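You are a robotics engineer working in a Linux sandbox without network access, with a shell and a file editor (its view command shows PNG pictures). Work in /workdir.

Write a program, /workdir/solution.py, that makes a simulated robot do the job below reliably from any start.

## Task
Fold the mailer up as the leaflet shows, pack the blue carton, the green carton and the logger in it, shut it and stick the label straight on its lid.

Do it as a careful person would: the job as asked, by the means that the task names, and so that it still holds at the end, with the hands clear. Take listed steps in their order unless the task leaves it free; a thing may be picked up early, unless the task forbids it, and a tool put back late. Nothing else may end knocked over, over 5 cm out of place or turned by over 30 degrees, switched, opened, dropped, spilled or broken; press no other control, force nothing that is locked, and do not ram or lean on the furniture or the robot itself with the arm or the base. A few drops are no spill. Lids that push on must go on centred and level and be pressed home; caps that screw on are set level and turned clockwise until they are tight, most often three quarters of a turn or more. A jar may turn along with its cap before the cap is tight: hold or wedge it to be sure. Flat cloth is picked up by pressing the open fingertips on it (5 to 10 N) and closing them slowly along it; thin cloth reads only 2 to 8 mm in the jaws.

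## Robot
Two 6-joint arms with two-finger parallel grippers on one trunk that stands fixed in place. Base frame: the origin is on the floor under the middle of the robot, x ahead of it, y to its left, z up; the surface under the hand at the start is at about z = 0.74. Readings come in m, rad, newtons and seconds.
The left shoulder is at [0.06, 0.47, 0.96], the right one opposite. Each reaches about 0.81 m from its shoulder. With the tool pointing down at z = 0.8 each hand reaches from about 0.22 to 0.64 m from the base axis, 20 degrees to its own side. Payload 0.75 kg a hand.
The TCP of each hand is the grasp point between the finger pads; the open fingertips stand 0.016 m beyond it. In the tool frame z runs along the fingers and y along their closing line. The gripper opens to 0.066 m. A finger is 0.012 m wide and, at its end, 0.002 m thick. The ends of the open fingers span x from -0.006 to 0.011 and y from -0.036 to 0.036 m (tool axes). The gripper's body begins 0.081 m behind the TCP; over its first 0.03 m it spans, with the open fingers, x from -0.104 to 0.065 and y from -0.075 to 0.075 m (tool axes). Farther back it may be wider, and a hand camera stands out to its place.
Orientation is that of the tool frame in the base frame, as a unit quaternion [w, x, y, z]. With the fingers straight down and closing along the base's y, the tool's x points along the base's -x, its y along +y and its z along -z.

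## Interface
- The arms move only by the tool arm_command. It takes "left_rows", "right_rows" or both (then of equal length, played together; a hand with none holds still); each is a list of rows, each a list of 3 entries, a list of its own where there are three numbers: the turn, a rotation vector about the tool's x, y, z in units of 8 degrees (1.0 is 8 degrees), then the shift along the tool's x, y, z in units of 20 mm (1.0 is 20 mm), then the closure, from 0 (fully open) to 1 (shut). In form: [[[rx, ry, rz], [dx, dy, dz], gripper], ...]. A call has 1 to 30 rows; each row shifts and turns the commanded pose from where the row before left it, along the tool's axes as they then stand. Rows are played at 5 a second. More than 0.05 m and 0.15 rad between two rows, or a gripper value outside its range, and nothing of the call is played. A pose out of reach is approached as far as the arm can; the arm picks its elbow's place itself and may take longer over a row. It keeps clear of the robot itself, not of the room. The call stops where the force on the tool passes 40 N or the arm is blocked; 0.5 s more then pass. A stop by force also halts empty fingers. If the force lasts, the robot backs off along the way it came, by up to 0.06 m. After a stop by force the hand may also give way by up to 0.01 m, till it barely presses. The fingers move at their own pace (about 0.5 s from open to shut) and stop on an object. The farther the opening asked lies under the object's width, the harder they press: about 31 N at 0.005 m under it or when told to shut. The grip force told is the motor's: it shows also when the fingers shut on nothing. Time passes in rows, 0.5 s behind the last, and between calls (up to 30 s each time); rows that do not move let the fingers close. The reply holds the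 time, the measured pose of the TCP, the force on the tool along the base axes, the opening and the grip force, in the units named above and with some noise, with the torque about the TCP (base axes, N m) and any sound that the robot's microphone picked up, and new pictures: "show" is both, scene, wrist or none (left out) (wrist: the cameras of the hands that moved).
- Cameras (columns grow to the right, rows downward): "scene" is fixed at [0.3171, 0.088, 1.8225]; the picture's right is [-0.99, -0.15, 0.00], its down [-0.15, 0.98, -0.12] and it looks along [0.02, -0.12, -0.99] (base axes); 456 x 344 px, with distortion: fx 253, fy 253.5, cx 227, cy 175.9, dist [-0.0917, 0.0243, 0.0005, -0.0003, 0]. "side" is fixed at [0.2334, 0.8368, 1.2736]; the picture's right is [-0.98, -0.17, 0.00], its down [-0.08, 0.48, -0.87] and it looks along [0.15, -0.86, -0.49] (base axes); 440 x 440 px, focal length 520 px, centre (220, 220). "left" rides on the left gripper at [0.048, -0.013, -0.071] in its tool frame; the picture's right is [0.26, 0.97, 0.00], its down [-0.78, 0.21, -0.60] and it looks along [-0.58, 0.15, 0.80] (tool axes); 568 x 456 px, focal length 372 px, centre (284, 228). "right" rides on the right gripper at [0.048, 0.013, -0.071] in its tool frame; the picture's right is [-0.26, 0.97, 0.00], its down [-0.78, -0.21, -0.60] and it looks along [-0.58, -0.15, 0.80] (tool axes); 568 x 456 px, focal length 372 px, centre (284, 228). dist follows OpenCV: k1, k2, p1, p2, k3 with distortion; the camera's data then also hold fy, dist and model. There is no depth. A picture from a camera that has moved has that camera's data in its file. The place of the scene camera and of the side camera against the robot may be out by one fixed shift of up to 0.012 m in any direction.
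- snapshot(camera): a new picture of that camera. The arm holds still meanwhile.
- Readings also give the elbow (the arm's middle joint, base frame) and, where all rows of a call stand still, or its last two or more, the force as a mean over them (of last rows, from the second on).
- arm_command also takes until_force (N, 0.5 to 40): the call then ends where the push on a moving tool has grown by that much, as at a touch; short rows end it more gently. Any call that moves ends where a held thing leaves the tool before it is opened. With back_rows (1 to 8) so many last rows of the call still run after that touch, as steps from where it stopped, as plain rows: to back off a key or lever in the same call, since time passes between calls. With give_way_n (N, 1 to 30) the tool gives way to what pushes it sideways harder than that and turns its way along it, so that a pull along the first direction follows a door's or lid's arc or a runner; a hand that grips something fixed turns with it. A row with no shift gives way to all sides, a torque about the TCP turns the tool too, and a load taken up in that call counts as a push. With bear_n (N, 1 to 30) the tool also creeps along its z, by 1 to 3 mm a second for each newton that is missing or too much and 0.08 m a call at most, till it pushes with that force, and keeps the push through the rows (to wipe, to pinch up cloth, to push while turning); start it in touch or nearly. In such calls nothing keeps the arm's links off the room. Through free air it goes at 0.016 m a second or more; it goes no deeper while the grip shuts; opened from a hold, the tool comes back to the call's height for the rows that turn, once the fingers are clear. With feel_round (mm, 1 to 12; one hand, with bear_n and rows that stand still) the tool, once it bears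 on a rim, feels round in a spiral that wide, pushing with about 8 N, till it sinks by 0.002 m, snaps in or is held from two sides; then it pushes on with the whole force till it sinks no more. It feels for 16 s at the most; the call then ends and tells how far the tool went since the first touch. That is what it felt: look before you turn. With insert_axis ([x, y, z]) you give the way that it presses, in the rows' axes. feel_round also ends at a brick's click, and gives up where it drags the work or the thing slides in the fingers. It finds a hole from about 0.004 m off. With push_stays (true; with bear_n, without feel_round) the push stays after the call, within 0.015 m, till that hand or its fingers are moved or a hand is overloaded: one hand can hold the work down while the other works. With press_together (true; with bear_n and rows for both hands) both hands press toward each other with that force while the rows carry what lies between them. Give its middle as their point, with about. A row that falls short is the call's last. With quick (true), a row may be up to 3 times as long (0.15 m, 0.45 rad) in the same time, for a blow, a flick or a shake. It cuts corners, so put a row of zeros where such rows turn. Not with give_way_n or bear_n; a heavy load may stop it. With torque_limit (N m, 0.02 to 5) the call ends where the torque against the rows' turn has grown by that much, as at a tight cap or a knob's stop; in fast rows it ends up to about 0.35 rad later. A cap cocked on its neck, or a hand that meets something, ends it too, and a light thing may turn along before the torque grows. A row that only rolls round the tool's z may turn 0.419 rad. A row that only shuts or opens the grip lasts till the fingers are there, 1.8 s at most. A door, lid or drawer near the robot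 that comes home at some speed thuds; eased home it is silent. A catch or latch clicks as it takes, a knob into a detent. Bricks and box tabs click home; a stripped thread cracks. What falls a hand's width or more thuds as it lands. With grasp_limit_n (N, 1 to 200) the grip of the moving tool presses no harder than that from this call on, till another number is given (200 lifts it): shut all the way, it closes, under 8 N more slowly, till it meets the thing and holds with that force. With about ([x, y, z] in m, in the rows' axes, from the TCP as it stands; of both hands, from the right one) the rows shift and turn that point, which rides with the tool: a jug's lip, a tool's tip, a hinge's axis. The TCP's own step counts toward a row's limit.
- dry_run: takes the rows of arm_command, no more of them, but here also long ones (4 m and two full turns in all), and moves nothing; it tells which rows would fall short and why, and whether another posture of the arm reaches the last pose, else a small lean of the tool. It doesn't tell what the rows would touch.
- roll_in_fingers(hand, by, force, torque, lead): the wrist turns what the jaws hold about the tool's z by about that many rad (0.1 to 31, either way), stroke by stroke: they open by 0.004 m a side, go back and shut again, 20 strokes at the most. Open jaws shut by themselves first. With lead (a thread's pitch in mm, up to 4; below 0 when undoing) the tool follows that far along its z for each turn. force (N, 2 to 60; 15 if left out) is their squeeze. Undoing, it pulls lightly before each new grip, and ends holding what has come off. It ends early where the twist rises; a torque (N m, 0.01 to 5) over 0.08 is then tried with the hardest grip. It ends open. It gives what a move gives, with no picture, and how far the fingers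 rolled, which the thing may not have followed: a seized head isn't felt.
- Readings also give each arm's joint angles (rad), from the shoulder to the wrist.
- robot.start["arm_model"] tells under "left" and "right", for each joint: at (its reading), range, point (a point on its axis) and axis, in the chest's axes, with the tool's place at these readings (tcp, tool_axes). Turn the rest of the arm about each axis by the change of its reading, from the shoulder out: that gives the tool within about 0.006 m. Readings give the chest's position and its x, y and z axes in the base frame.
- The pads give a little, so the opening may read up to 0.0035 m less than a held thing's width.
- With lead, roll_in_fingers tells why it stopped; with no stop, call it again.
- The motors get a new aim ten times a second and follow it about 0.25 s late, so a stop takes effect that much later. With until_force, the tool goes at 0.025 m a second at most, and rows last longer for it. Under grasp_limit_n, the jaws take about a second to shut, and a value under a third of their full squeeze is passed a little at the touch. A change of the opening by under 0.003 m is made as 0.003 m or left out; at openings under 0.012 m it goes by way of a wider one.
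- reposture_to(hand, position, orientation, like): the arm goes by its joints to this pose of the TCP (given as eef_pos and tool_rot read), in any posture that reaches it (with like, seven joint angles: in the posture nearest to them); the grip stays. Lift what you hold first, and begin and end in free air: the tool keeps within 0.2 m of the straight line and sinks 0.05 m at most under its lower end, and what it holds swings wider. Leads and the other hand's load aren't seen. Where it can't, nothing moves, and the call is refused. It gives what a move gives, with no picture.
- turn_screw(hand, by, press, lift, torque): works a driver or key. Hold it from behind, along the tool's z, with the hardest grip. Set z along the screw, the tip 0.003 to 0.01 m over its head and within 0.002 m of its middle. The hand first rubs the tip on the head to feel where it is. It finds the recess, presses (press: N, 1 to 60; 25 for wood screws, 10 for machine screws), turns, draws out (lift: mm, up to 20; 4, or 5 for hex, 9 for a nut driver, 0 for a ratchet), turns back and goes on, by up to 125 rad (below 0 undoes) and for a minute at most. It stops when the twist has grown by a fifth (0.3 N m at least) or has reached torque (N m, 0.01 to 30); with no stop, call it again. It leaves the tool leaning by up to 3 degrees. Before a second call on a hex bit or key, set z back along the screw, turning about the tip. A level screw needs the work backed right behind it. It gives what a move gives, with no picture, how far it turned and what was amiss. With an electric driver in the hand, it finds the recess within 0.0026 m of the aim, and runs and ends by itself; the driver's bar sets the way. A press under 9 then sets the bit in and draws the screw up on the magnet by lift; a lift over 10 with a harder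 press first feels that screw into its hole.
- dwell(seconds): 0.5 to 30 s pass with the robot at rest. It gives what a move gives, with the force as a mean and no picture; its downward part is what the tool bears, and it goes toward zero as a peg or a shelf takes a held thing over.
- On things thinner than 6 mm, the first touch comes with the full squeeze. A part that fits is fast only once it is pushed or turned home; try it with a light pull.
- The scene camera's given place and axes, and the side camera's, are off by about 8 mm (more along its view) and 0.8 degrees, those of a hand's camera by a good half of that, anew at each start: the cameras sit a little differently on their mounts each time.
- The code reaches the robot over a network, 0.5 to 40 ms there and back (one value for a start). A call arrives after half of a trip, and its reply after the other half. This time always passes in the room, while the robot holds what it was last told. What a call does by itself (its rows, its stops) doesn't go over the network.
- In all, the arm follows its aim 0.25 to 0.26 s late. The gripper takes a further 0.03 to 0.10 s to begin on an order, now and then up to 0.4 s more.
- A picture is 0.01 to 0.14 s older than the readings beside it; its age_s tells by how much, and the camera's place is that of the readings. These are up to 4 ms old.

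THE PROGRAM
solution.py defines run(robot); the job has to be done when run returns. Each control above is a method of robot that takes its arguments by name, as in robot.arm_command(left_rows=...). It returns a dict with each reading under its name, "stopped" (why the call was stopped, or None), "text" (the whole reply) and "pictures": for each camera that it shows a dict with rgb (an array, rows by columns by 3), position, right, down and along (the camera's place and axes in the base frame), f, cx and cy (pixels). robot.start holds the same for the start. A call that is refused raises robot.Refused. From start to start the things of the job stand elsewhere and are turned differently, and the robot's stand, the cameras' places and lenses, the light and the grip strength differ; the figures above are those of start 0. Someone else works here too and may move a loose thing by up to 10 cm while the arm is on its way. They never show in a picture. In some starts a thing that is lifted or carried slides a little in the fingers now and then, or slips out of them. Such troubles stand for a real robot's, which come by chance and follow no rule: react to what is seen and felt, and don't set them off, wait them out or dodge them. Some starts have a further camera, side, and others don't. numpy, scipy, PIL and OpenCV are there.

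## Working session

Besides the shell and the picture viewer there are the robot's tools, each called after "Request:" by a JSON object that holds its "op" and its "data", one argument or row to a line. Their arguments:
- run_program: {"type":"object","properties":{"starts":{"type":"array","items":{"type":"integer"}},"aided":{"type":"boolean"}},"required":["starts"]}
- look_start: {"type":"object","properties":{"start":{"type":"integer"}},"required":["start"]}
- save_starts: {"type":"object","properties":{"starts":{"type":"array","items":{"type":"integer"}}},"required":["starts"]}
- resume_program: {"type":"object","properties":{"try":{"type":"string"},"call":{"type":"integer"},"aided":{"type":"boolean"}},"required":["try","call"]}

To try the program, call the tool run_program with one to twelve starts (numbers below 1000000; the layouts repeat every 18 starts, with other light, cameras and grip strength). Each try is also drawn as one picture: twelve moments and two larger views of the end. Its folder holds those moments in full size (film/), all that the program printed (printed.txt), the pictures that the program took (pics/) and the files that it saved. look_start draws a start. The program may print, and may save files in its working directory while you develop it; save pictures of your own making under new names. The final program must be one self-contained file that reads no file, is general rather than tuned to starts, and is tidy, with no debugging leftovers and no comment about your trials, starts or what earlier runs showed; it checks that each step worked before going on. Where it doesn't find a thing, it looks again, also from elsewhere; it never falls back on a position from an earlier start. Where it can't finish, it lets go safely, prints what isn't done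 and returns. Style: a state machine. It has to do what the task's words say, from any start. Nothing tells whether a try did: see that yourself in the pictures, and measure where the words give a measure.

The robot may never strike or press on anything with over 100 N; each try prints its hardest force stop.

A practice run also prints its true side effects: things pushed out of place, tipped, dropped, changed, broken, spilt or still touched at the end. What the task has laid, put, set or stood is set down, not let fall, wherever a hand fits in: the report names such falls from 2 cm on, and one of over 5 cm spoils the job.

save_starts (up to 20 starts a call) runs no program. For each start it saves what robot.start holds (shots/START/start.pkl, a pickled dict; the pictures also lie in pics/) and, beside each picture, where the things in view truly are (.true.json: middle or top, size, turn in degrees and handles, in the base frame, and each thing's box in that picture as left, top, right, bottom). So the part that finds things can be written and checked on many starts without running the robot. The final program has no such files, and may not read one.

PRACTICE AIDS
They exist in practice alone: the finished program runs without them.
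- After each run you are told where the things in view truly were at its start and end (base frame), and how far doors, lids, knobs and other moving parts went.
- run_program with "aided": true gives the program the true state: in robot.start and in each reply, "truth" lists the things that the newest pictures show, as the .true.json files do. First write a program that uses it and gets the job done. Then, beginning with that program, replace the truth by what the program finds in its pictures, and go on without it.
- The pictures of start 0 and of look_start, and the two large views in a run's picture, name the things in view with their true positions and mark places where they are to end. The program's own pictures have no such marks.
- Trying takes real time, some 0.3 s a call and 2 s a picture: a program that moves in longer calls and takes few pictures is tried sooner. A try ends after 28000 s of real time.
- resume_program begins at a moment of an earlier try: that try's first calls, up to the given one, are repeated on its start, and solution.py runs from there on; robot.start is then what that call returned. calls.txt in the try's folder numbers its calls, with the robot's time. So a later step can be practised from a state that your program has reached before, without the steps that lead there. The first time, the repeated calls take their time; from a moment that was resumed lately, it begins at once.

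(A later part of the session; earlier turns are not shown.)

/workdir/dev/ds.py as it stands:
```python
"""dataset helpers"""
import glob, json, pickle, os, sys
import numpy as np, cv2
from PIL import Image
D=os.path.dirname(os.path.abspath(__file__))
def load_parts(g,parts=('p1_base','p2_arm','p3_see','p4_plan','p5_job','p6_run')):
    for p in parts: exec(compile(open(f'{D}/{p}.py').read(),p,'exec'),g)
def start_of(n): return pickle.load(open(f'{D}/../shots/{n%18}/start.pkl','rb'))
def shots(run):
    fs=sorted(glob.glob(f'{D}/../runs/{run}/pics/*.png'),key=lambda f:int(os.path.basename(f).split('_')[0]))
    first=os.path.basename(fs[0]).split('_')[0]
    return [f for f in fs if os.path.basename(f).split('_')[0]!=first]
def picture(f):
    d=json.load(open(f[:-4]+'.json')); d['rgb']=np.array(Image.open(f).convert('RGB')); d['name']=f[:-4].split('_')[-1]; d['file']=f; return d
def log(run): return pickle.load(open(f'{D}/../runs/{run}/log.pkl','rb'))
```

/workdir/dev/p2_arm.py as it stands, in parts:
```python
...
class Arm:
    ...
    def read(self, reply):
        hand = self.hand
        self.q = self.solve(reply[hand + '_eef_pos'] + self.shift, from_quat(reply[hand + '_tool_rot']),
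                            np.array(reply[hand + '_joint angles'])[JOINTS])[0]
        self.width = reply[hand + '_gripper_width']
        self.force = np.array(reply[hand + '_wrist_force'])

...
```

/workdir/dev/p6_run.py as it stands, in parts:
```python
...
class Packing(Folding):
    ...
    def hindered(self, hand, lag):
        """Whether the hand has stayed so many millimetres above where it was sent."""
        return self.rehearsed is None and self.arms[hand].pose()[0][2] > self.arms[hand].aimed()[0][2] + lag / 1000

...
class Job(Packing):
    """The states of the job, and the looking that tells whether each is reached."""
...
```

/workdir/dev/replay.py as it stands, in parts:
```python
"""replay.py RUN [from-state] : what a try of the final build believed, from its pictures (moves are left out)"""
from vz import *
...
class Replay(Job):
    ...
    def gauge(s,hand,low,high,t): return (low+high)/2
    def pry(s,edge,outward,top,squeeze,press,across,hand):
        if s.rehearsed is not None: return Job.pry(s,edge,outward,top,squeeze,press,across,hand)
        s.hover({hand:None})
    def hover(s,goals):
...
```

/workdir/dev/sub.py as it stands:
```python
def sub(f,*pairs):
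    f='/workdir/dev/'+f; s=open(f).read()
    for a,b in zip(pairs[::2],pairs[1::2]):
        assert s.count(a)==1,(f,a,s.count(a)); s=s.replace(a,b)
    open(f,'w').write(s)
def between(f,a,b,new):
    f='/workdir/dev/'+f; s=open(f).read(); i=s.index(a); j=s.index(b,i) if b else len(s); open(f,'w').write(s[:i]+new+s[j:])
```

```bash
cd /workdir/dev; python3 - <<'EOF'
exec(open('sub.py').read())
sub('replay.py','''    def pry(s,edge,outward,top,squeeze,press,across,hand):
        if s.rehearsed is not None: return Job.pry(s,edge,outward,top,squeeze,press,across,hand)
''','''    def hindered(s,*a): return False
    def pry(s,name,hand):
        if s.rehearsed is not None: return Job.pry(s,name,hand)
''')
EOF
head -20 vz.py | cut -c1-200; ls ../shots | grep -c .; cat ../runs/124_start113/printed.txt; time timeout 560 python3 replay.py 124_start113 2>&1 | tail -40 | cut -c1-200
```

```text
"""vision dev helpers"""
import sys; sys.path.insert(0,'/workdir/dev')
from ds import *
load_parts(globals()); exec(open('/workdir/dev/devjob2.py').read())
_sh={}
def pics(run,e):
    if run not in _sh: _sh[run]=shots(run)
    out=[]
    for p in e['pictures']:
        q=prepare(picture(_sh[run][p['shot']-1])); q.update(p); out.append(q)
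    return out
def tangles(e): return {k:e['truth']['mailer '+v]['now'] for k,v in NAMES.items()}
def tplace(e): m=e['truth']['mailer']; return np.array([*m['centre'][:2],wrap(m['yaw']+90.,180)])+e['gauge']
def tthing(e,n): t=e['truth'][n]; return Thing(np.array(t['centre'])+e['gauge'],rot(Z,t['yaw']))
def canvas(p,k=2,gain=1.4): return cv2.resize(np.clip(p['rgb']*gain,0,255).astype(np.uint8),None,fx=k,fy=k,interpolation=cv2.INTER_CUBIC)
def lines(im,p,pose,P,k=2,col=(255,255,0),closed=True):
    P=np.vstack([np.linspace(a,b,6) for a,b in zip(P,np.roll(P,-1,0))][:None if closed else -1])
    cv2.polylines(im,[np.round(((project(p,pose,P)+.5)*k-.5)*8).astype(np.int32)],closed,col,1,cv2.LINE_AA,3)
def draw(p,place,angles,k=2,col=(255,255,0),im=None):
    im=canvas(p,k) if im is None else im
28
moving the mailer: a move was stopped
moving the mailer: a move was stopped
moving the mailer: a move was stopped
the mailer is folded, packed, shut and labelled
   survey the table
   048  | [283.2  16.8   0.1]
   pry the left side flap
   slide [330. -20.   0.]
   065  | [296.3  15.5   0.2]
   slide [330. -20.   0.]
   083  | [311.8   6.4  -2.9]
   slide [330. -20.   0.]
   102  | [326.   -1.    0.3]
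   120 Li=13 | [327.3  -9.6  -0.1]
   pry the right side flap
   137 Ri=14 | [329.1  -1.3  -0.1]
   pry the front wall
   slide [390.  -0.   0.]
   155  | [367.1  -6.9   1.9]
   172 front=17 | [374.9  -4.4   1.5]
   raise the front wall
   slide [440. -40. -10.]
could not raise the front wall: ('/workdir/dev/../runs/124_start113/pics/192_right.png', 'left')
real	0m10.000s
user	0m10.623s
sys	0m0.329s
```

```bash
cd /workdir/dev; mkdir -p post_tidy; cp p1_base.py p2_arm.py p3_see.py p4_plan.py p5_job.py p6_run.py post_tidy/; timeout 280 python3 replay.py 124_start108 > /tmp/new108.txt 2>&1; cp pre_tidy/*.py .; timeout 280 python3 replay.py 124_start108 > /tmp/old108.txt 2>&1; cp post_tidy/*.py .; cmp /tmp/new108.txt /tmp/old108.txt && echo same; tail -8 /tmp/new108.txt | cut -c1-200; wc -l /tmp/new108.txt; cd ..; ./final.sh; md5sum solution.py
```

```text
same
   drag [460.  70.  20.]
   430  | [459.5  72.5  20.4]
   447 Rbe=90 Rfe=90 Ro=90 Rt=84 Ri=96 | [461.4  72.9  21.6]
   lock the right side wall
   pack the blue carton
   drag [440.  60.   0.]
   459  | [439.1  59.9   0.6]
could not pack the blue carton: ('/workdir/dev/../runs/124_start108/pics/467_right.png', 'left')
58 /tmp/new108.txt
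2078 solution.py
a9df54bae14cf44fe86359725dfc644e  solution.py
```

Request:
{"op": "run_program", "data": {
  "starts": [120,121,122,123,124,125,126,127,128,129,130,131]
}}

```text
start 120: the program ran to its end; ended at 1150 s after 645 calls; force stops 0; side effects: none; picture: runs/132_start120/film.png
truly, at the start (base frame, m): mailer middle [0.333, 0.111, 0.741], turned -89.0 degrees; blue carton middle [0.468, 0.421, 0.763], turned -97.0 degrees; mailer inside top [0.337, 0.111, 0.743], turned -89.0 degrees; green carton middle [0.394, 0.43, 0.758], turned -97.0 degrees; logger middle [0.322, 0.439, 0.757], turned -97.0 degrees; label middle [0.388, -0.255, 0.815], turned -101.0 degrees; mailer right front ear middle [0.255, -0.006, 0.741], turned to -0.0 degrees (shut 90.0, open 0.0); mailer front wall middle [0.252, 0.11, 0.741], turned to -0.0 degrees (shut 90.0, open 0.0); mailer right outer wall middle [0.335, -0.012, 0.741], turned to -0.0 degrees (shut 90.0, open 0.0); mailer right wall top middle [0.336, -0.043, 0.741], turned to 0.0 degrees (shut 90.0, open 0.0); mailer right inner wall middle [0.336, -0.073, 0.741], turned to 0.0 degrees (shut 90.0, open 0.0); mailer right back ear middle [0.415, -0.003, 0.741], turned to 0.0 degrees (shut 90.0, open 0.0); mailer back wall middle [0.415, 0.113, 0.741], turned to -0.0 degrees (shut 90.0, open 0.0); sample board middle [0.394, 0.43, 0.744], turned -97.0 degrees; mailer left front ear middle [0.251, 0.226, 0.741], turned to -0.0 degrees (shut 90.0, open 0.0); mailer left outer wall middle [0.331, 0.235, 0.741], turned to -0.0 degrees (shut 90.0, open 0.0)
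truly, at the end (base frame, m): mailer middle [0.399, 0.081, 0.741], turned -71.0 degrees; blue carton middle [0.385, 0.134, 0.758], turned -162.0 degrees; mailer inside top [0.403, 0.082, 0.743], turned -71.0 degrees; green carton middle [0.417, 0.03, 0.753], turned -161.0 degrees; logger middle [0.401, 0.078, 0.752], turned -161.0 degrees; label middle [0.407, 0.062, 0.796], turned -72.0 degrees; mailer left wall top middle [0.369, 0.168, 0.797], turned to 80.6 degrees (shut 90.0, open 0.0); mailer left front ear middle [0.34, 0.158, 0.768], turned to 89.5 degrees (shut 90.0, open 0.0); mailer left outer wall middle [0.368, 0.171, 0.769], turned to 89.6 degrees (shut 90.0, open 0.0); mailer left lid wing middle [0.372, 0.161, 0.774], turned to 88.9 degrees (shut 90.0, open 0.0); mailer left inner wall middle [0.37, 0.165, 0.771], turned to 98.6 degrees (shut 90.0, open 0.0); mailer left back ear middle [0.397, 0.178, 0.767], turned to 89.5 degrees (shut 90.0, open 0.0); mailer front wall middle [0.348, 0.063, 0.769], turned to 89.3 degrees (shut 90.0, open 0.0); mailer tuck flap middle [0.351, 0.064, 0.768], turned to 88.0 degrees (shut 90.0, open 0.0); mailer lid middle [0.4, 0.081, 0.794], turned to 91.5 degrees (shut 90.0, open 0.0); label feeder middle [0.425, -0.263, 0.777], turned -101.0 degrees
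truly, parts that move: mailer right front ear turns from 90 (shut) to 0 (open) degrees: -0 at the start, -0 to 137.3 on the way, 89.5 at the end; mailer front wall turns from 90 (shut) to 0 (open) degrees: -0 at the start, -0 to 131.5 on the way, 89.3 at the end; mailer right outer wall turns from 90 (shut) to 0 (open) degrees: -0 at the start, -0.2 to 90.5 on the way, 89.6 at the end; mailer right wall top turns from 90 (shut) to 0 (open) degrees: 0 at the start, 0 to 98.6 on the way, 80 at the end; mailer right inner wall turns from 90 (shut) to 0 (open) degrees: 0 at the start, 0 to 111.8 on the way, 99.1 at the end; mailer right back ear turns from 90 (shut) to 0 (open) degrees: 0 at the start, -1.2 to 135.2 on the way, 89.5 at the end; mailer back wall turns from 90 (shut) to 0 (open) degrees: -0 at the start, -0.1 to 91.3 on the way, 91 at the end; mailer left front ear turns from 90 (shut) to 0 (open) degrees: -0 at the start, -0 to 138.9 on the way, 89.5 at the end
the mailer is folded, packed, shut and labelled

start 121: the program ran to its end; ended at 1098 s after 605 calls; force stops 0; side effects: none; picture: runs/132_start121/film.png
truly, at the start (base frame, m): mailer middle [0.385, 0.016, 0.741], turned -56.0 degrees; blue carton middle [0.476, 0.333, 0.763], turned -105.0 degrees; mailer inside top [0.388, 0.018, 0.743], turned -56.0 degrees; green carton middle [0.404, 0.353, 0.758], turned -105.0 degrees; logger middle [0.334, 0.372, 0.757], turned -105.0 degrees; label middle [0.353, -0.304, 0.815], turned -97.0 degrees; sample board middle [0.404, 0.353, 0.744], turned -105.0 degrees; mailer front wall middle [0.317, -0.029, 0.741], turned to 0.0 degrees (shut 90.0, open 0.0); mailer right front ear middle [0.383, -0.125, 0.741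], turned to -0.0 degrees (shut 90.0, open 0.0); mailer left front ear middle [0.254, 0.068, 0.741], turned to -0.0 degrees (shut 90.0, open 0.0); mailer right outer wall middle [0.453, -0.087, 0.741], turned to -0.0 degrees (shut 90.0, open 0.0); mailer left outer wall middle [0.316, 0.119, 0.741], turned to -0.0 degrees (shut 90.0, open 0.0); mailer left lid wing middle [0.461, 0.193, 0.741], turned to 0.0 degrees (shut 90.0, open 0.0); mailer right wall top middle [0.471, -0.112, 0.741], turned to 0.0 degrees (shut 90.0, open 0.0); mailer left wall top middle [0.299, 0.144, 0.741], turned to 0.0 degrees (shut 90.0, open 0.0); mailer back wall middle [0.453, 0.062, 0.741], turned to -0.0 degrees (shut 90.0, open 0.0)
truly, at the end (base frame, m): mailer middle [0.401, 0.077, 0.741], turned -71.0 degrees; blue carton middle [0.384, 0.132, 0.758], turned -163.0 degrees; mailer inside top [0.405, 0.078, 0.743], turned -71.0 degrees; green carton middle [0.417, 0.028, 0.753], turned -160.0 degrees; logger middle [0.403, 0.077, 0.752], turned -161.0 degrees; label middle [0.409, 0.059, 0.796], turned -72.0 degrees; mailer left wall top middle [0.371, 0.164, 0.797], turned to 80.1 degrees (shut 90.0, open 0.0); mailer left front ear middle [0.342, 0.154, 0.768], turned to 89.5 degrees (shut 90.0, open 0.0); mailer left outer wall middle [0.37, 0.167, 0.769], turned to 89.6 degrees (shut 90.0, open 0.0); mailer left lid wing middle [0.374, 0.157, 0.774], turned to 88.9 degrees (shut 90.0, open 0.0); mailer left inner wall middle [0.372, 0.161, 0.771], turned to 99.0 degrees (shut 90.0, open 0.0); label feeder middle [0.391, -0.309, 0.777], turned -97.0 degrees; mailer left back ear middle [0.4, 0.174, 0.767], turned to 89.5 degrees (shut 90.0, open 0.0); mailer front wall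 middle [0.35, 0.059, 0.769], turned to 89.3 degrees (shut 90.0, open 0.0); mailer tuck flap middle [0.353, 0.06, 0.768], turned to 88.0 degrees (shut 90.0, open 0.0); mailer lid middle [0.402, 0.077, 0.794], turned to 91.5 degrees (shut 90.0, open 0.0)
truly, parts that move: mailer front wall turns from 90 (shut) to 0 (open) degrees: 0 at the start, 0 to 131.2 on the way, 89.3 at the end; mailer right front ear turns from 90 (shut) to 0 (open) degrees: -0 at the start, -0 to 136.9 on the way, 89.5 at the end; mailer left front ear turns from 90 (shut) to 0 (open) degrees: -0 at the start, -0 to 135.1 on the way, 89.5 at the end; mailer right outer wall turns from 90 (shut) to 0 (open) degrees: -0 at the start, -0.2 to 90.5 on the way, 89.6 at the end; mailer left outer wall turns from 90 (shut) to 0 (open) degrees: -0 at the start, -1.6 to 90.5 on the way, 89.6 at the end; mailer left lid wing turns from 90 (shut) to 0 (open) degrees: 0 at the start, 0 to 144.9 on the way, 88.9 at the end; mailer right wall top turns from 90 (shut) to 0 (open) degrees: 0 at the start, 0 to 98.1 on the way, 80.3 at the end; mailer left wall top turns from 90 (shut) to 0 (open) degrees: 0 at the start, -5.1 to 98.2 on the way, 80.1 at the end
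the mailer is folded, packed, shut and labelled

start 122: the program ran to its end; ended at 1126 s after 617 calls; force stops 0; side effects: none; picture: runs/132_start122/film.png
truly, at the start (base frame, m): mailer middle [0.339, 0.022, 0.741], turned -69.0 degrees; blue carton middle [0.332, 0.457, 0.763], turned 11.0 degrees; mailer inside top [0.342, 0.024, 0.743], turned -69.0 degrees; green carton middle [0.346, 0.384, 0.758], turned 11.0 degrees; logger middle [0.36, 0.313, 0.757], turned 11.0 degrees; label middle [0.392, -0.294, 0.815], turned -119.0 degrees; mailer front wall middle [0.263, -0.007, 0.741], turned to 0.0 degrees (shut 90.0, open 0.0); mailer right front ear middle [0.305, -0.115, 0.741], turned to -0.0 degrees (shut 90.0, open 0.0); mailer left front ear middle [0.223, 0.102, 0.741], turned to -0.0 degrees (shut 90.0, open 0.0); mailer right outer wall middle [0.382, -0.093, 0.741], turned to -0.0 degrees (shut 90.0, open 0.0); mailer back wall middle [0.415, 0.051, 0.741], turned to -0.0 degrees (shut 90.0, open 0.0); mailer left outer wall middle [0.295, 0.138, 0.741], turned to -0.0 degrees (shut 90.0, open 0.0); mailer right wall top middle [0.393, -0.122, 0.741], turned to 0.0 degrees (shut 90.0, open 0.0); mailer left wall top middle [0.284, 0.167, 0.741], turned to 0.0 degrees (shut 90.0, open 0.0); mailer right back ear middle [0.455, -0.058, 0.741], turned to 0.0 degrees (shut 90.0, open 0.0); mailer right inner wall middle [0.404, -0.15, 0.741], turned to 0.0 degrees (shut 90.0, open 0.0)
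truly, at the end (base frame, m): mailer middle [0.4, 0.071, 0.741], turned -70.0 degrees; blue carton middle [0.383, 0.127, 0.758], turned -162.0 degrees; mailer inside top [0.404, 0.073, 0.743], turned -70.0 degrees; green carton middle [0.42, 0.021, 0.753], turned -158.0 degrees; logger middle [0.402, 0.071, 0.752], turned -160.0 degrees; label middle [0.406, 0.054, 0.796], turned -71.0 degrees; mailer left wall top middle [0.368, 0.158, 0.797], turned to 80.3 degrees (shut 90.0, open 0.0); mailer left front ear middle [0.339, 0.148, 0.768], turned to 89.5 degrees (shut 90.0, open 0.0); mailer left outer wall middle [0.367, 0.162, 0.769], turned to 89.6 degrees (shut 90.0, open 0.0); mailer left lid wing middle [0.371, 0.151, 0.774], turned to 88.9 degrees (shut 90.0, open 0.0); mailer left inner wall middle [0.37, 0.155, 0.771], turned to 98.9 degrees (shut 90.0, open 0.0); mailer left back ear middle [0.396, 0.169, 0.767], turned to 89.5 degrees (shut 90.0, open 0.0); mailer front wall middle [0.349, 0.053, 0.769], turned to 89.3 degrees (shut 90.0, open 0.0); sample board middle [0.346, 0.384, 0.744], turned 11.0 degrees; mailer tuck flap middle [0.352, 0.054, 0.768], turned to 88.1 degrees (shut 90.0, open 0.0); mailer lid middle [0.4, 0.071, 0.794], turned to 91.4 degrees (shut 90.0, open 0.0)
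truly, parts that move: mailer front wall turns from 90 (shut) to 0 (open) degrees: 0 at the start, 0 to 132.3 on the way, 89.3 at the end; mailer right front ear turns from 90 (shut) to 0 (open) degrees: -0 at the start, -0.1 to 138.4 on the way, 89.5 at the end; mailer left front ear turns from 90 (shut) to 0 (open) degrees: -0 at the start, -0 to 136.7 on the way, 89.5 at the end; mailer right outer wall turns from 90 (shut) to 0 (open) degrees: -0 at the start, -0.2 to 90.5 on the way, 89.6 at the end; mailer back wall turns from 90 (shut) to 0 (open) degrees: -0 at the start, -0 to 91.3 on the way, 91.1 at the end; mailer left outer wall turns from 90 (shut) to 0 (open) degrees: -0 at the start, -1.7 to 90.5 on the way, 89.6 at the end; mailer right wall top turns from 90 (shut) to 0 (open) degrees: 0 at the start, 0 to 98.9 on the way, 80.3 at the end; mailer left wall top turns from 90 (shut) to 0 (open) degrees: 0 at the start, -5 to 95.9 on the way, 80.3 at the end
the mailer is folded, packed, shut and labelled

start 123: the program ran to its end; ended at 1222 s after 696 calls; force stops 0; side effects: none; picture: runs/132_start123/film.png
truly, at the start (base frame, m): mailer middle [0.28, -0.017, 0.741], turned -74.0 degrees; blue carton middle [0.365, 0.426, 0.763], turned -43.0 degrees; mailer inside top [0.284, -0.016, 0.743], turned -74.0 degrees; green carton middle [0.314, 0.371, 0.758], turned -43.0 degrees; logger middle [0.265, 0.319, 0.757], turned -43.0 degrees; label middle [0.3, -0.357, 0.815], turned -89.0 degrees; sample board middle [0.314, 0.371, 0.744], turned -43.0 degrees; mailer back wall middle [0.359, 0.005, 0.741], turned to -0.0 degrees (shut 90.0, open 0.0); mailer right back ear middle [0.389, -0.107, 0.741], turned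 to 0.0 degrees (shut 90.0, open 0.0); mailer right outer wall middle [0.314, -0.136, 0.741], turned to -0.0 degrees (shut 90.0, open 0.0); mailer right wall top middle [0.322, -0.165, 0.741], turned to 0.0 degrees (shut 90.0, open 0.0); mailer right lid wing middle [0.465, -0.073, 0.741], turned to 0.0 degrees (shut 90.0, open 0.0); mailer lid middle [0.436, 0.027, 0.741], turned to -0.0 degrees (shut 90.0, open 0.0); mailer right inner wall middle [0.331, -0.195, 0.741], turned to 0.0 degrees (shut 90.0, open 0.0); mailer front wall middle [0.202, -0.039, 0.741], turned to 0.0 degrees (shut 90.0, open 0.0); mailer right front ear middle [0.235, -0.15, 0.741], turned to -0.0 degrees (shut 90.0, open 0.0)
truly, at the end (base frame, m): mailer middle [0.398, 0.069, 0.741], turned -71.0 degrees; blue carton middle [0.383, 0.123, 0.758], turned -162.0 degrees; mailer inside top [0.402, 0.071, 0.743], turned -71.0 degrees; green carton middle [0.419, 0.022, 0.753], turned -161.0 degrees; logger middle [0.401, 0.069, 0.752], turned -161.0 degrees; label middle [0.407, 0.054, 0.796], turned -71.0 degrees; mailer left wall top middle [0.367, 0.157, 0.797], turned to 80.7 degrees (shut 90.0, open 0.0); mailer left front ear middle [0.338, 0.147, 0.768], turned to 89.5 degrees (shut 90.0, open 0.0); label feeder middle [0.338, -0.356, 0.777], turned -89.0 degrees; mailer left outer wall middle [0.366, 0.16, 0.769], turned to 89.6 degrees (shut 90.0, open 0.0); mailer left lid wing middle [0.37, 0.15, 0.774], turned to 88.9 degrees (shut 90.0, open 0.0); mailer left inner wall middle [0.369, 0.153, 0.771], turned to 98.4 degrees (shut 90.0, open 0.0); sample board middle [0.314, 0.371, 0.744], turned -43.0 degrees; mailer left back ear middle [0.396, 0.167, 0.767], turned to 89.5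 degrees (shut 90.0, open 0.0); mailer front wall middle [0.347, 0.051, 0.769], turned to 89.3 degrees (shut 90.0, open 0.0); mailer tuck flap middle [0.349, 0.052, 0.768], turned to 88.1 degrees (shut 90.0, open 0.0)
truly, parts that move: mailer back wall turns from 90 (shut) to 0 (open) degrees: -0 at the start, -0 to 91.3 on the way, 91.1 at the end; mailer right back ear turns from 90 (shut) to 0 (open) degrees: 0 at the start, -1.4 to 135 on the way, 89.5 at the end; mailer right outer wall turns from 90 (shut) to 0 (open) degrees: -0 at the start, -0.2 to 90.5 on the way, 89.6 at the end; mailer right wall top turns from 90 (shut) to 0 (open) degrees: 0 at the start, 0 to 98.7 on the way, 80.5 at the end; mailer right lid wing turns from 90 (shut) to 0 (open) degrees: 0 at the start, -1.5 to 145.3 on the way, 88.9 at the end; mailer lid turns from 90 (shut) to 0 (open) degrees: -0 at the start, -23 to 91.4 on the way, 91.4 at the end; mailer right inner wall turns from 90 (shut) to 0 (open) degrees: 0 at the start, -0.1 to 110.9 on the way, 98.6 at the end; mailer front wall turns from 90 (shut) to 0 (open) degrees: 0 at the start, 0 to 129.4 on the way, 89.3 at the end
the mailer is folded, packed, shut and labelled

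start 124: the program ran to its end; ended at 1208 s after 674 calls; force stops 0; side effects: none; picture: runs/132_start124/film.png
truly, at the start (base frame, m): mailer middle [0.319, -0.009, 0.741], turned -102.0 degrees; blue carton middle [0.329, 0.358, 0.763], turned 71.0 degrees; mailer inside top [0.323, -0.009, 0.743], turned -102.0 degrees; green carton middle [0.4, 0.334, 0.758], turned 71.0 degrees; logger middle [0.468, 0.311, 0.757], turned 71.0 degrees; label middle [0.363, -0.378, 0.815], turned -87.0 degrees; mailer back wall middle [0.399, -0.026, 0.741], turned to -0.0 degrees (shut 90.0, open 0.0); mailer right back ear middle [0.373, -0.139, 0.741], turned to 0.0 degrees (shut 90.0, open 0.0); mailer right outer wall middle [0.293, -0.129, 0.741], turned to -0.0 degrees (shut 90.0, open 0.0); mailer right wall top middle [0.286, -0.159, 0.741], turned to 0.0 degrees (shut 90.0, open 0.0); mailer right lid wing middle [0.455, -0.145, 0.741], turned to 0.0 degrees (shut 90.0, open 0.0); mailer lid middle [0.477, -0.043, 0.741], turned to -0.0 degrees (shut 90.0, open 0.0); mailer front wall middle [0.24, 0.009, 0.741], turned to 0.0 degrees (shut 90.0, open 0.0); mailer right inner wall middle [0.28, -0.189, 0.741], turned to 0.0 degrees (shut 90.0, open 0.0); mailer right front ear middle [0.216, -0.105, 0.741], turned to -0.0 degrees (shut 90.0, open 0.0); mailer left back ear middle [0.422, 0.088, 0.741], turned to 0.0 degrees (shut 90.0, open 0.0)
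truly, at the end (base frame, m): mailer middle [0.4, 0.069, 0.741], turned -71.0 degrees; blue carton middle [0.383, 0.125, 0.758], turned 18.0 degrees; mailer inside top [0.404, 0.071, 0.743], turned -71.0 degrees; green carton middle [0.418, 0.021, 0.753], turned 19.0 degrees; logger middle [0.402, 0.069, 0.752], turned 19.0 degrees; label middle [0.41, 0.053, 0.796], turned -71.0 degrees; mailer left wall top middle [0.37, 0.157, 0.797], turned to 80.0 degrees (shut 90.0, open 0.0); mailer left front ear middle [0.341, 0.147, 0.768], turned to 89.5 degrees (shut 90.0, open 0.0); mailer left outer wall middle [0.369, 0.16, 0.769], turned to 89.6 degrees (shut 90.0, open 0.0); mailer left lid wing middle [0.373, 0.15, 0.774], turned to 88.9 degrees (shut 90.0, open 0.0); mailer left inner wall middle [0.371, 0.153, 0.771], turned to 99.2 degrees (shut 90.0, open 0.0); mailer left back ear middle [0.398, 0.167, 0.767], turned to 89.5 degrees (shut 90.0, open 0.0); mailer front wall middle [0.349, 0.051, 0.769], turned to 89.3 degrees (shut 90.0, open 0.0); mailer tuck flap middle [0.352, 0.052, 0.768], turned to 88.1 degrees (shut 90.0, open 0.0); mailer lid middle [0.401, 0.069, 0.794], turned to 91.4 degrees (shut 90.0, open 0.0); label feeder middle [0.4, -0.376, 0.777], turned -87.0 degrees
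truly, parts that move: mailer back wall turns from 90 (shut) to 0 (open) degrees: -0 at the start, -0.1 to 91.3 on the way, 91.1 at the end; mailer right back ear turns from 90 (shut) to 0 (open) degrees: 0 at the start, -1.4 to 135 on the way, 89.5 at the end; mailer right outer wall turns from 90 (shut) to 0 (open) degrees: -0 at the start, -0.2 to 90.5 on the way, 89.6 at the end; mailer right wall top turns from 90 (shut) to 0 (open) degrees: 0 at the start, 0 to 98.8 on the way, 80.2 at the end; mailer right lid wing turns from 90 (shut) to 0 (open) degrees: 0 at the start, -2.1 to 145.1 on the way, 88.9 at the end; mailer lid turns from 90 (shut) to 0 (open) degrees: -0 at the start, -24.5 to 91.4 on the way, 91.4 at the end; mailer front wall turns from 90 (shut) to 0 (open) degrees: 0 at the start, 0 to 134.2 on the way, 89.3 at the end; mailer right inner wall turns from 90 (shut) to 0 (open) degrees: 0 at the start, -0.3 to 110.5 on the way, 98.9 at the end
fold the left back ear in: attempt 2
the mailer is folded, packed, shut and labelled

start 125: the program ran to its end; ended at 1168 s after 640 calls; force stops 0; side effects: none; picture: runs/132_start125/film.png
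truly, at the start (base frame, m): mailer middle [0.34, 0.048, 0.741], turned -90.0 degrees; blue carton middle [0.439, 0.474, 0.763], turned -26.0 degrees; mailer inside top [0.344, 0.048, 0.743], turned -90.0 degrees; green carton middle [0.406, 0.407, 0.758], turned -26.0 degrees; logger middle [0.374, 0.342, 0.757], turned -26.0 degrees; label middle [0.359, -0.316, 0.815], turned -83.0 degrees; sample board middle [0.406, 0.407, 0.744], turned -26.0 degrees; mailer right outer wall middle [0.34, -0.075, 0.741], turned to -0.0 degrees (shut 90.0, open 0.0); mailer right wall top middle [0.34, -0.106, 0.741], turned to 0.0 degrees (shut 90.0, open 0.0); mailer right back ear middle [0.42, -0.067, 0.741], turned to 0.0 degrees (shut 90.0, open 0.0); mailer right inner wall middle [0.34, -0.136, 0.741], turned to 0.0 degrees (shut 90.0, open 0.0); mailer right front ear middle [0.26, -0.068, 0.741], turned to -0.0 degrees (shut 90.0, open 0.0); mailer back wall middle [0.421, 0.049, 0.741], turned to -0.0 degrees (shut 90.0, open 0.0); mailer front wall middle [0.258, 0.048, 0.741], turned to -0.0 degrees (shut 90.0, open 0.0); mailer left inner wall middle [0.339, 0.233, 0.741], turned to 0.0 degrees (shut 90.0, open 0.0); mailer right lid wing middle [0.502, -0.056, 0.741], turned to 0.0 degrees (shut 90.0, open 0.0)
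truly, at the end (base frame, m): mailer middle [0.399, 0.078, 0.741], turned -71.0 degrees; blue carton middle [0.382, 0.13, 0.758], turned -161.0 degrees; mailer inside top [0.403, 0.079, 0.743], turned -71.0 degrees; green carton middle [0.416, 0.029, 0.753], turned -161.0 degrees; logger middle [0.401, 0.076, 0.752], turned -161.0 degrees; label middle [0.409, 0.058, 0.797], turned -72.0 degrees; mailer left wall top middle [0.369, 0.166, 0.797], turned to 80.0 degrees (shut 90.0, open 0.0); mailer left front ear middle [0.34, 0.156, 0.768], turned to 89.5 degrees (shut 90.0, open 0.0); mailer left outer wall middle [0.368, 0.169, 0.769], turned to 89.6 degrees (shut 90.0, open 0.0); mailer left lid wing middle [0.372, 0.159, 0.774], turned to 88.9 degrees (shut 90.0, open 0.0); mailer left inner wall middle [0.37, 0.162, 0.771], turned to 99.2 degrees (shut 90.0, open 0.0); mailer left back ear middle [0.397, 0.175, 0.767], turned to 89.5 degrees (shut 90.0, open 0.0); label feeder middle [0.396, -0.311, 0.777], turned -83.0 degrees; mailer front wall middle [0.347, 0.06, 0.769], turned to 89.3 degrees (shut 90.0, open 0.0); mailer tuck flap middle [0.35, 0.061, 0.768], turned to 88.1 degrees (shut 90.0, open 0.0); mailer lid middle [0.399, 0.078, 0.794], turned to 91.4 degrees (shut 90.0, open 0.0)
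truly, parts that move: mailer right outer wall turns from 90 (shut) to 0 (open) degrees: -0 at the start, -0.2 to 90.4 on the way, 89.6 at the end; mailer right wall top turns from 90 (shut) to 0 (open) degrees: 0 at the start, 0 to 98.6 on the way, 80.6 at the end; mailer right back ear turns from 90 (shut) to 0 (open) degrees: 0 at the start, -1.3 to 133.9 on the way, 89.5 at the end; mailer right inner wall turns from 90 (shut) to 0 (open) degrees: 0 at the start, 0 to 110.7 on the way, 98.6 at the end; mailer right front ear turns from 90 (shut) to 0 (open) degrees: -0 at the start, -0.1 to 135.3 on the way, 89.5 at the end; mailer back wall turns from 90 (shut) to 0 (open) degrees: -0 at the start, -0.1 to 91.3 on the way, 91.1 at the end; mailer front wall turns from 90 (shut) to 0 (open) degrees: -0 at the start, -0 to 133.8 on the way, 89.3 at the end; mailer left inner wall turns from 90 (shut) to 0 (open) degrees: 0 at the start, -0.1 to 110.2 on the way, 99.2 at the end
the mailer is folded, packed, shut and labelled

start 126: the program ran to its end; ended at 99 s after 55 calls; force stops 0; side effects: none; picture: runs/132_start126/film.png
truly, at the start (base frame, m): mailer middle [0.334, -0.028, 0.741], turned -114.0 degrees; blue carton middle [0.273, 0.338, 0.763], turned 86.0 degrees; mailer inside top [0.338, -0.03, 0.743], turned -114.0 degrees; green carton middle [0.347, 0.332, 0.758], turned 86.0 degrees; logger middle [0.419, 0.327, 0.757], turned 86.0 degrees; label middle [0.395, -0.325, 0.815], turned -70.0 degrees; sample board middle [0.347, 0.332, 0.744], turned 86.0 degrees; mailer left inner wall middle [0.409, 0.14, 0.741], turned to 0.0 degrees (shut 90.0, open 0.0); mailer left wall top middle [0.397, 0.113, 0.741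], turned to 0.0 degrees (shut 90.0, open 0.0); mailer left front ear middle [0.308, 0.11, 0.741], turned to -0.0 degrees (shut 90.0, open 0.0); mailer right outer wall middle [0.283, -0.141, 0.741], turned to -0.0 degrees (shut 90.0, open 0.0); mailer left outer wall middle [0.384, 0.084, 0.741], turned to -0.0 degrees (shut 90.0, open 0.0); mailer right front ear middle [0.213, -0.101, 0.741], turned to -0.0 degrees (shut 90.0, open 0.0); mailer front wall middle [0.26, 0.005, 0.741], turned to 0.0 degrees (shut 90.0, open 0.0); mailer right wall top middle [0.271, -0.169, 0.741], turned to 0.0 degrees (shut 90.0, open 0.0); mailer right back ear middle [0.36, -0.167, 0.741], turned to 0.0 degrees (shut 90.0, open 0.0)
truly, at the end (base frame, m): mailer middle [0.334, -0.028, 0.741], turned -114.0 degrees; blue carton middle [0.273, 0.338, 0.763], turned 86.0 degrees; mailer inside top [0.338, -0.03, 0.743], turned -114.0 degrees; green carton middle [0.347, 0.332, 0.758], turned 86.0 degrees; logger middle [0.419, 0.327, 0.757], turned 86.0 degrees; label middle [0.395, -0.325, 0.815], turned -70.0 degrees; mailer right inner wall middle [0.258, -0.197, 0.741], turned to 0.0 degrees (shut 90.0, open 0.0); mailer right wall top middle [0.271, -0.169, 0.741], turned to 0.0 degrees (shut 90.0, open 0.0); mailer right front ear middle [0.213, -0.101, 0.741], turned to -0.0 degrees (shut 90.0, open 0.0); mailer right outer wall middle [0.283, -0.141, 0.741], turned to -0.0 degrees (shut 90.0, open 0.0); mailer left front ear middle [0.308, 0.11, 0.741], turned to -0.0 degrees (shut 90.0, open 0.0); sample board middle [0.347, 0.332, 0.744], turned 86.0 degrees; mailer right back ear middle [0.36, -0.167, 0.741], turned to 0.0 degrees (shut 90.0, open 0.0); mailer front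 wall middle [0.26, 0.005, 0.741], turned to 0.0 degrees (shut 90.0, open 0.0); label feeder middle [0.431, -0.312, 0.777], turned -70.0 degrees; mailer left wall top middle [0.397, 0.113, 0.741], turned to 0.0 degrees (shut 90.0, open 0.0)
truly, parts that move: mailer left inner wall turns from 90 (shut) to 0 (open) degrees: 0 at the start, 0 to 0 on the way, 0 at the end; mailer left wall top turns from 90 (shut) to 0 (open) degrees: 0 at the start, 0 to 0 on the way, 0 at the end; mailer left front ear turns from 90 (shut) to 0 (open) degrees: -0 at the start, -0 to -0 on the way, -0 at the end; mailer right outer wall turns from 90 (shut) to 0 (open) degrees: -0 at the start, -0 to -0 on the way, -0 at the end; mailer left outer wall turns from 90 (shut) to 0 (open) degrees: -0 at the start, -0 to -0 on the way, -0 at the end; mailer right front ear turns from 90 (shut) to 0 (open) degrees: -0 at the start, -0 to -0 on the way, -0 at the end; mailer front wall turns from 90 (shut) to 0 (open) degrees: 0 at the start, 0 to 0 on the way, 0 at the end; mailer right wall top turns from 90 (shut) to 0 (open) degrees: 0 at the start, 0 to 0 on the way, 0 at the end
could not survey the table: the label is nowhere to be seen
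not done: survey the table; pry the left side flap; pry the right side flap; pry the front wall; raise the front wall; pry the tuck flap; raise the back wall; fold the left back ear in; fold the left front ear in; fold the right back ear in; fold the right front ear in; raise the right side wall; raise the left side wall; roll the left inner wall in; lock the left side wall; roll the right inner wall in; lock the right side wall; pack the blue carton; pack the green carton; pack the logger; fold the left wing in; fold the right wing in; bend the tuck flap; shut the lid; stick the label on; smooth the label

start 127: the program ran to its end; ended at 1174 s after 672 calls; force stops 0; side effects: none; picture: runs/132_start127/film.png
truly, at the start (base frame, m): mailer middle [0.327, 0.029, 0.741], turned -128.0 degrees; blue carton middle [0.304, 0.342, 0.763], turned 98.0 degrees; mailer inside top [0.33, 0.026, 0.743], turned -128.0 degrees; green carton middle [0.378, 0.353, 0.758], turned 98.0 degrees; logger middle [0.449, 0.364, 0.757], turned 98.0 degrees; label middle [0.306, -0.38, 0.815], turned -72.0 degrees; sample board middle [0.378, 0.353, 0.744], turned 98.0 degrees; mailer right outer wall middle [0.25, -0.068, 0.741], turned to -0.0 degrees (shut 90.0, open 0.0); mailer right wall top middle [0.231, -0.092, 0.741], turned to 0.0 degrees (shut 90.0, open 0.0); mailer right front ear middle [0.192, -0.012, 0.741], turned to -0.0 degrees (shut 90.0, open 0.0); mailer right back ear middle [0.317, -0.112, 0.741], turned to 0.0 degrees (shut 90.0, open 0.0); mailer front wall middle [0.263, 0.079, 0.741], turned to 0.0 degrees (shut 90.0, open 0.0); mailer back wall middle [0.391, -0.022, 0.741], turned to -0.0 degrees (shut 90.0, open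 0.0); mailer right inner wall middle [0.212, -0.116, 0.741], turned to 0.0 degrees (shut 90.0, open 0.0); mailer left inner wall middle [0.441, 0.173, 0.741], turned to 0.0 degrees (shut 90.0, open 0.0); mailer right lid wing middle [0.389, -0.154, 0.741], turned to 0.0 degrees (shut 90.0, open 0.0)
truly, at the end (base frame, m): mailer middle [0.401, 0.047, 0.741], turned -59.0 degrees; blue carton middle [0.372, 0.097, 0.758], turned 30.0 degrees; mailer inside top [0.404, 0.049, 0.743], turned -59.0 degrees; green carton middle [0.429, 0.001, 0.753], turned 31.0 degrees; logger middle [0.402, 0.047, 0.752], turned 32.0 degrees; label middle [0.411, 0.031, 0.797], turned -59.0 degrees; mailer left wall top middle [0.353, 0.126, 0.797], turned to 80.9 degrees (shut 90.0, open 0.0); mailer left front ear middle [0.327, 0.11, 0.768], turned to 89.5 degrees (shut 90.0, open 0.0); mailer left outer wall middle [0.351, 0.129, 0.769], turned to 89.6 degrees (shut 90.0, open 0.0); label feeder middle [0.342, -0.368, 0.777], turned -72.0 degrees; mailer left inner wall middle [0.355, 0.123, 0.771], turned to 98.3 degrees (shut 90.0, open 0.0); mailer left lid wing middle [0.357, 0.12, 0.774], turned to 88.9 degrees (shut 90.0, open 0.0); mailer left back ear middle [0.378, 0.141, 0.767], turned to 89.5 degrees (shut 90.0, open 0.0); sample board middle [0.378, 0.353, 0.744], turned 98.0 degrees; mailer lid middle [0.401, 0.047, 0.794], turned to 91.4 degrees (shut 90.0, open 0.0); mailer front wall middle [0.355, 0.019, 0.769], turned to 89.3 degrees (shut 90.0, open 0.0)
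truly, parts that move: mailer right outer wall turns from 90 (shut) to 0 (open) degrees: -0 at the start, -0.2 to 90.5 on the way, 89.6 at the end; mailer right wall top turns from 90 (shut) to 0 (open) degrees: 0 at the start, 0 to 98.7 on the way, 80.7 at the end; mailer right front ear turns from 90 (shut) to 0 (open) degrees: -0 at the start, -0.2 to 140.5 on the way, 89.5 at the end; mailer right back ear turns from 90 (shut) to 0 (open) degrees: 0 at the start, -1.4 to 134.4 on the way, 89.5 at the end; mailer front wall turns from 90 (shut) to 0 (open) degrees: 0 at the start, 0 to 134.3 on the way, 89.3 at the end; mailer back wall turns from 90 (shut) to 0 (open) degrees: -0 at the start, -0 to 91.3 on the way, 91.2 at the end; mailer right inner wall turns from 90 (shut) to 0 (open) degrees: 0 at the start, 0 to 109.1 on the way, 98.4 at the end; mailer left inner wall turns from 90 (shut) to 0 (open) degrees: 0 at the start, 0 to 110.3 on the way, 98.3 at the end
the mailer is folded, packed, shut and labelled

start 128: the program ran to its end; ended at 1157 s after 633 calls; force stops 0; side effects: none; picture: runs/132_start128/film.png
truly, at the start (base frame, m): mailer middle [0.353, 0.069, 0.741], turned -92.0 degrees; blue carton middle [0.359, 0.452, 0.763], turned 73.0 degrees; mailer inside top [0.357, 0.069, 0.743], turned -92.0 degrees; green carton middle [0.431, 0.429, 0.758], turned 73.0 degrees; logger middle [0.5, 0.408, 0.757], turned 73.0 degrees; label middle [0.416, -0.32, 0.815], turned -66.0 degrees; sample board middle [0.431, 0.429, 0.744], turned 73.0 degrees; mailer right front ear middle [0.268, -0.043, 0.741], turned to -0.0 degrees (shut 90.0, open 0.0); mailer front wall middle [0.272, 0.073, 0.741], turned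 to 0.0 degrees (shut 90.0, open 0.0); mailer right outer wall middle [0.348, -0.054, 0.741], turned to -0.0 degrees (shut 90.0, open 0.0); mailer right wall top middle [0.347, -0.085, 0.741], turned to 0.0 degrees (shut 90.0, open 0.0); mailer right inner wall middle [0.346, -0.115, 0.741], turned to 0.0 degrees (shut 90.0, open 0.0); mailer left inner wall middle [0.361, 0.254, 0.741], turned to 0.0 degrees (shut 90.0, open 0.0); mailer right back ear middle [0.429, -0.05, 0.741], turned to 0.0 degrees (shut 90.0, open 0.0); mailer back wall middle [0.435, 0.066, 0.741], turned to -0.0 degrees (shut 90.0, open 0.0); mailer left wall top middle [0.359, 0.224, 0.741], turned to 0.0 degrees (shut 90.0, open 0.0)
truly, at the end (base frame, m): mailer middle [0.398, 0.028, 0.741], turned -60.0 degrees; blue carton middle [0.371, 0.079, 0.758], turned 28.0 degrees; mailer inside top [0.401, 0.03, 0.743], turned -60.0 degrees; green carton middle [0.425, -0.018, 0.753], turned 31.0 degrees; logger middle [0.398, 0.028, 0.752], turned 30.0 degrees; label middle [0.409, 0.013, 0.796], turned -60.0 degrees; mailer left wall top middle [0.351, 0.108, 0.797], turned to 80.0 degrees (shut 90.0, open 0.0); mailer left front ear middle [0.325, 0.092, 0.768], turned to 89.5 degrees (shut 90.0, open 0.0); mailer left outer wall middle [0.35, 0.111, 0.769], turned to 89.6 degrees (shut 90.0, open 0.0); mailer left inner wall middle [0.353, 0.105, 0.771], turned to 99.1 degrees (shut 90.0, open 0.0); mailer left lid wing middle [0.356, 0.101, 0.774], turned to 88.9 degrees (shut 90.0, open 0.0); mailer left back ear middle [0.377, 0.123, 0.767], turned to 89.5 degrees (shut 90.0, open 0.0); mailer lid middle [0.398, 0.028, 0.794], turned to 91.3 degrees (shut 90.0, open 0.0); label feeder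 middle [0.451, -0.304, 0.777], turned -66.0 degrees; mailer front wall middle [0.351, 0.0, 0.769], turned to 89.2 degrees (shut 90.0, open 0.0); mailer tuck flap middle [0.354, 0.002, 0.768], turned to 88.2 degrees (shut 90.0, open 0.0)
truly, parts that move: mailer right front ear turns from 90 (shut) to 0 (open) degrees: -0 at the start, -0 to 137.2 on the way, 89.5 at the end; mailer front wall turns from 90 (shut) to 0 (open) degrees: 0 at the start, 0 to 127.8 on the way, 89.2 at the end; mailer right outer wall turns from 90 (shut) to 0 (open) degrees: -0 at the start, -1.6 to 90.4 on the way, 89.6 at the end; mailer right wall top turns from 90 (shut) to 0 (open) degrees: 0 at the start, -4.8 to 98.7 on the way, 80.1 at the end; mailer right inner wall turns from 90 (shut) to 0 (open) degrees: 0 at the start, 0 to 109.1 on the way, 99.1 at the end; mailer left inner wall turns from 90 (shut) to 0 (open) degrees: 0 at the start, 0 to 109.4 on the way, 99.1 at the end; mailer right back ear turns from 90 (shut) to 0 (open) degrees: 0 at the start, -1.6 to 135.9 on the way, 89.5 at the end; mailer back wall turns from 90 (shut) to 0 (open) degrees: -0 at the start, -0.1 to 91.3 on the way, 91.2 at the end
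fold the right back ear in: attempt 2
the mailer is folded, packed, shut and labelled

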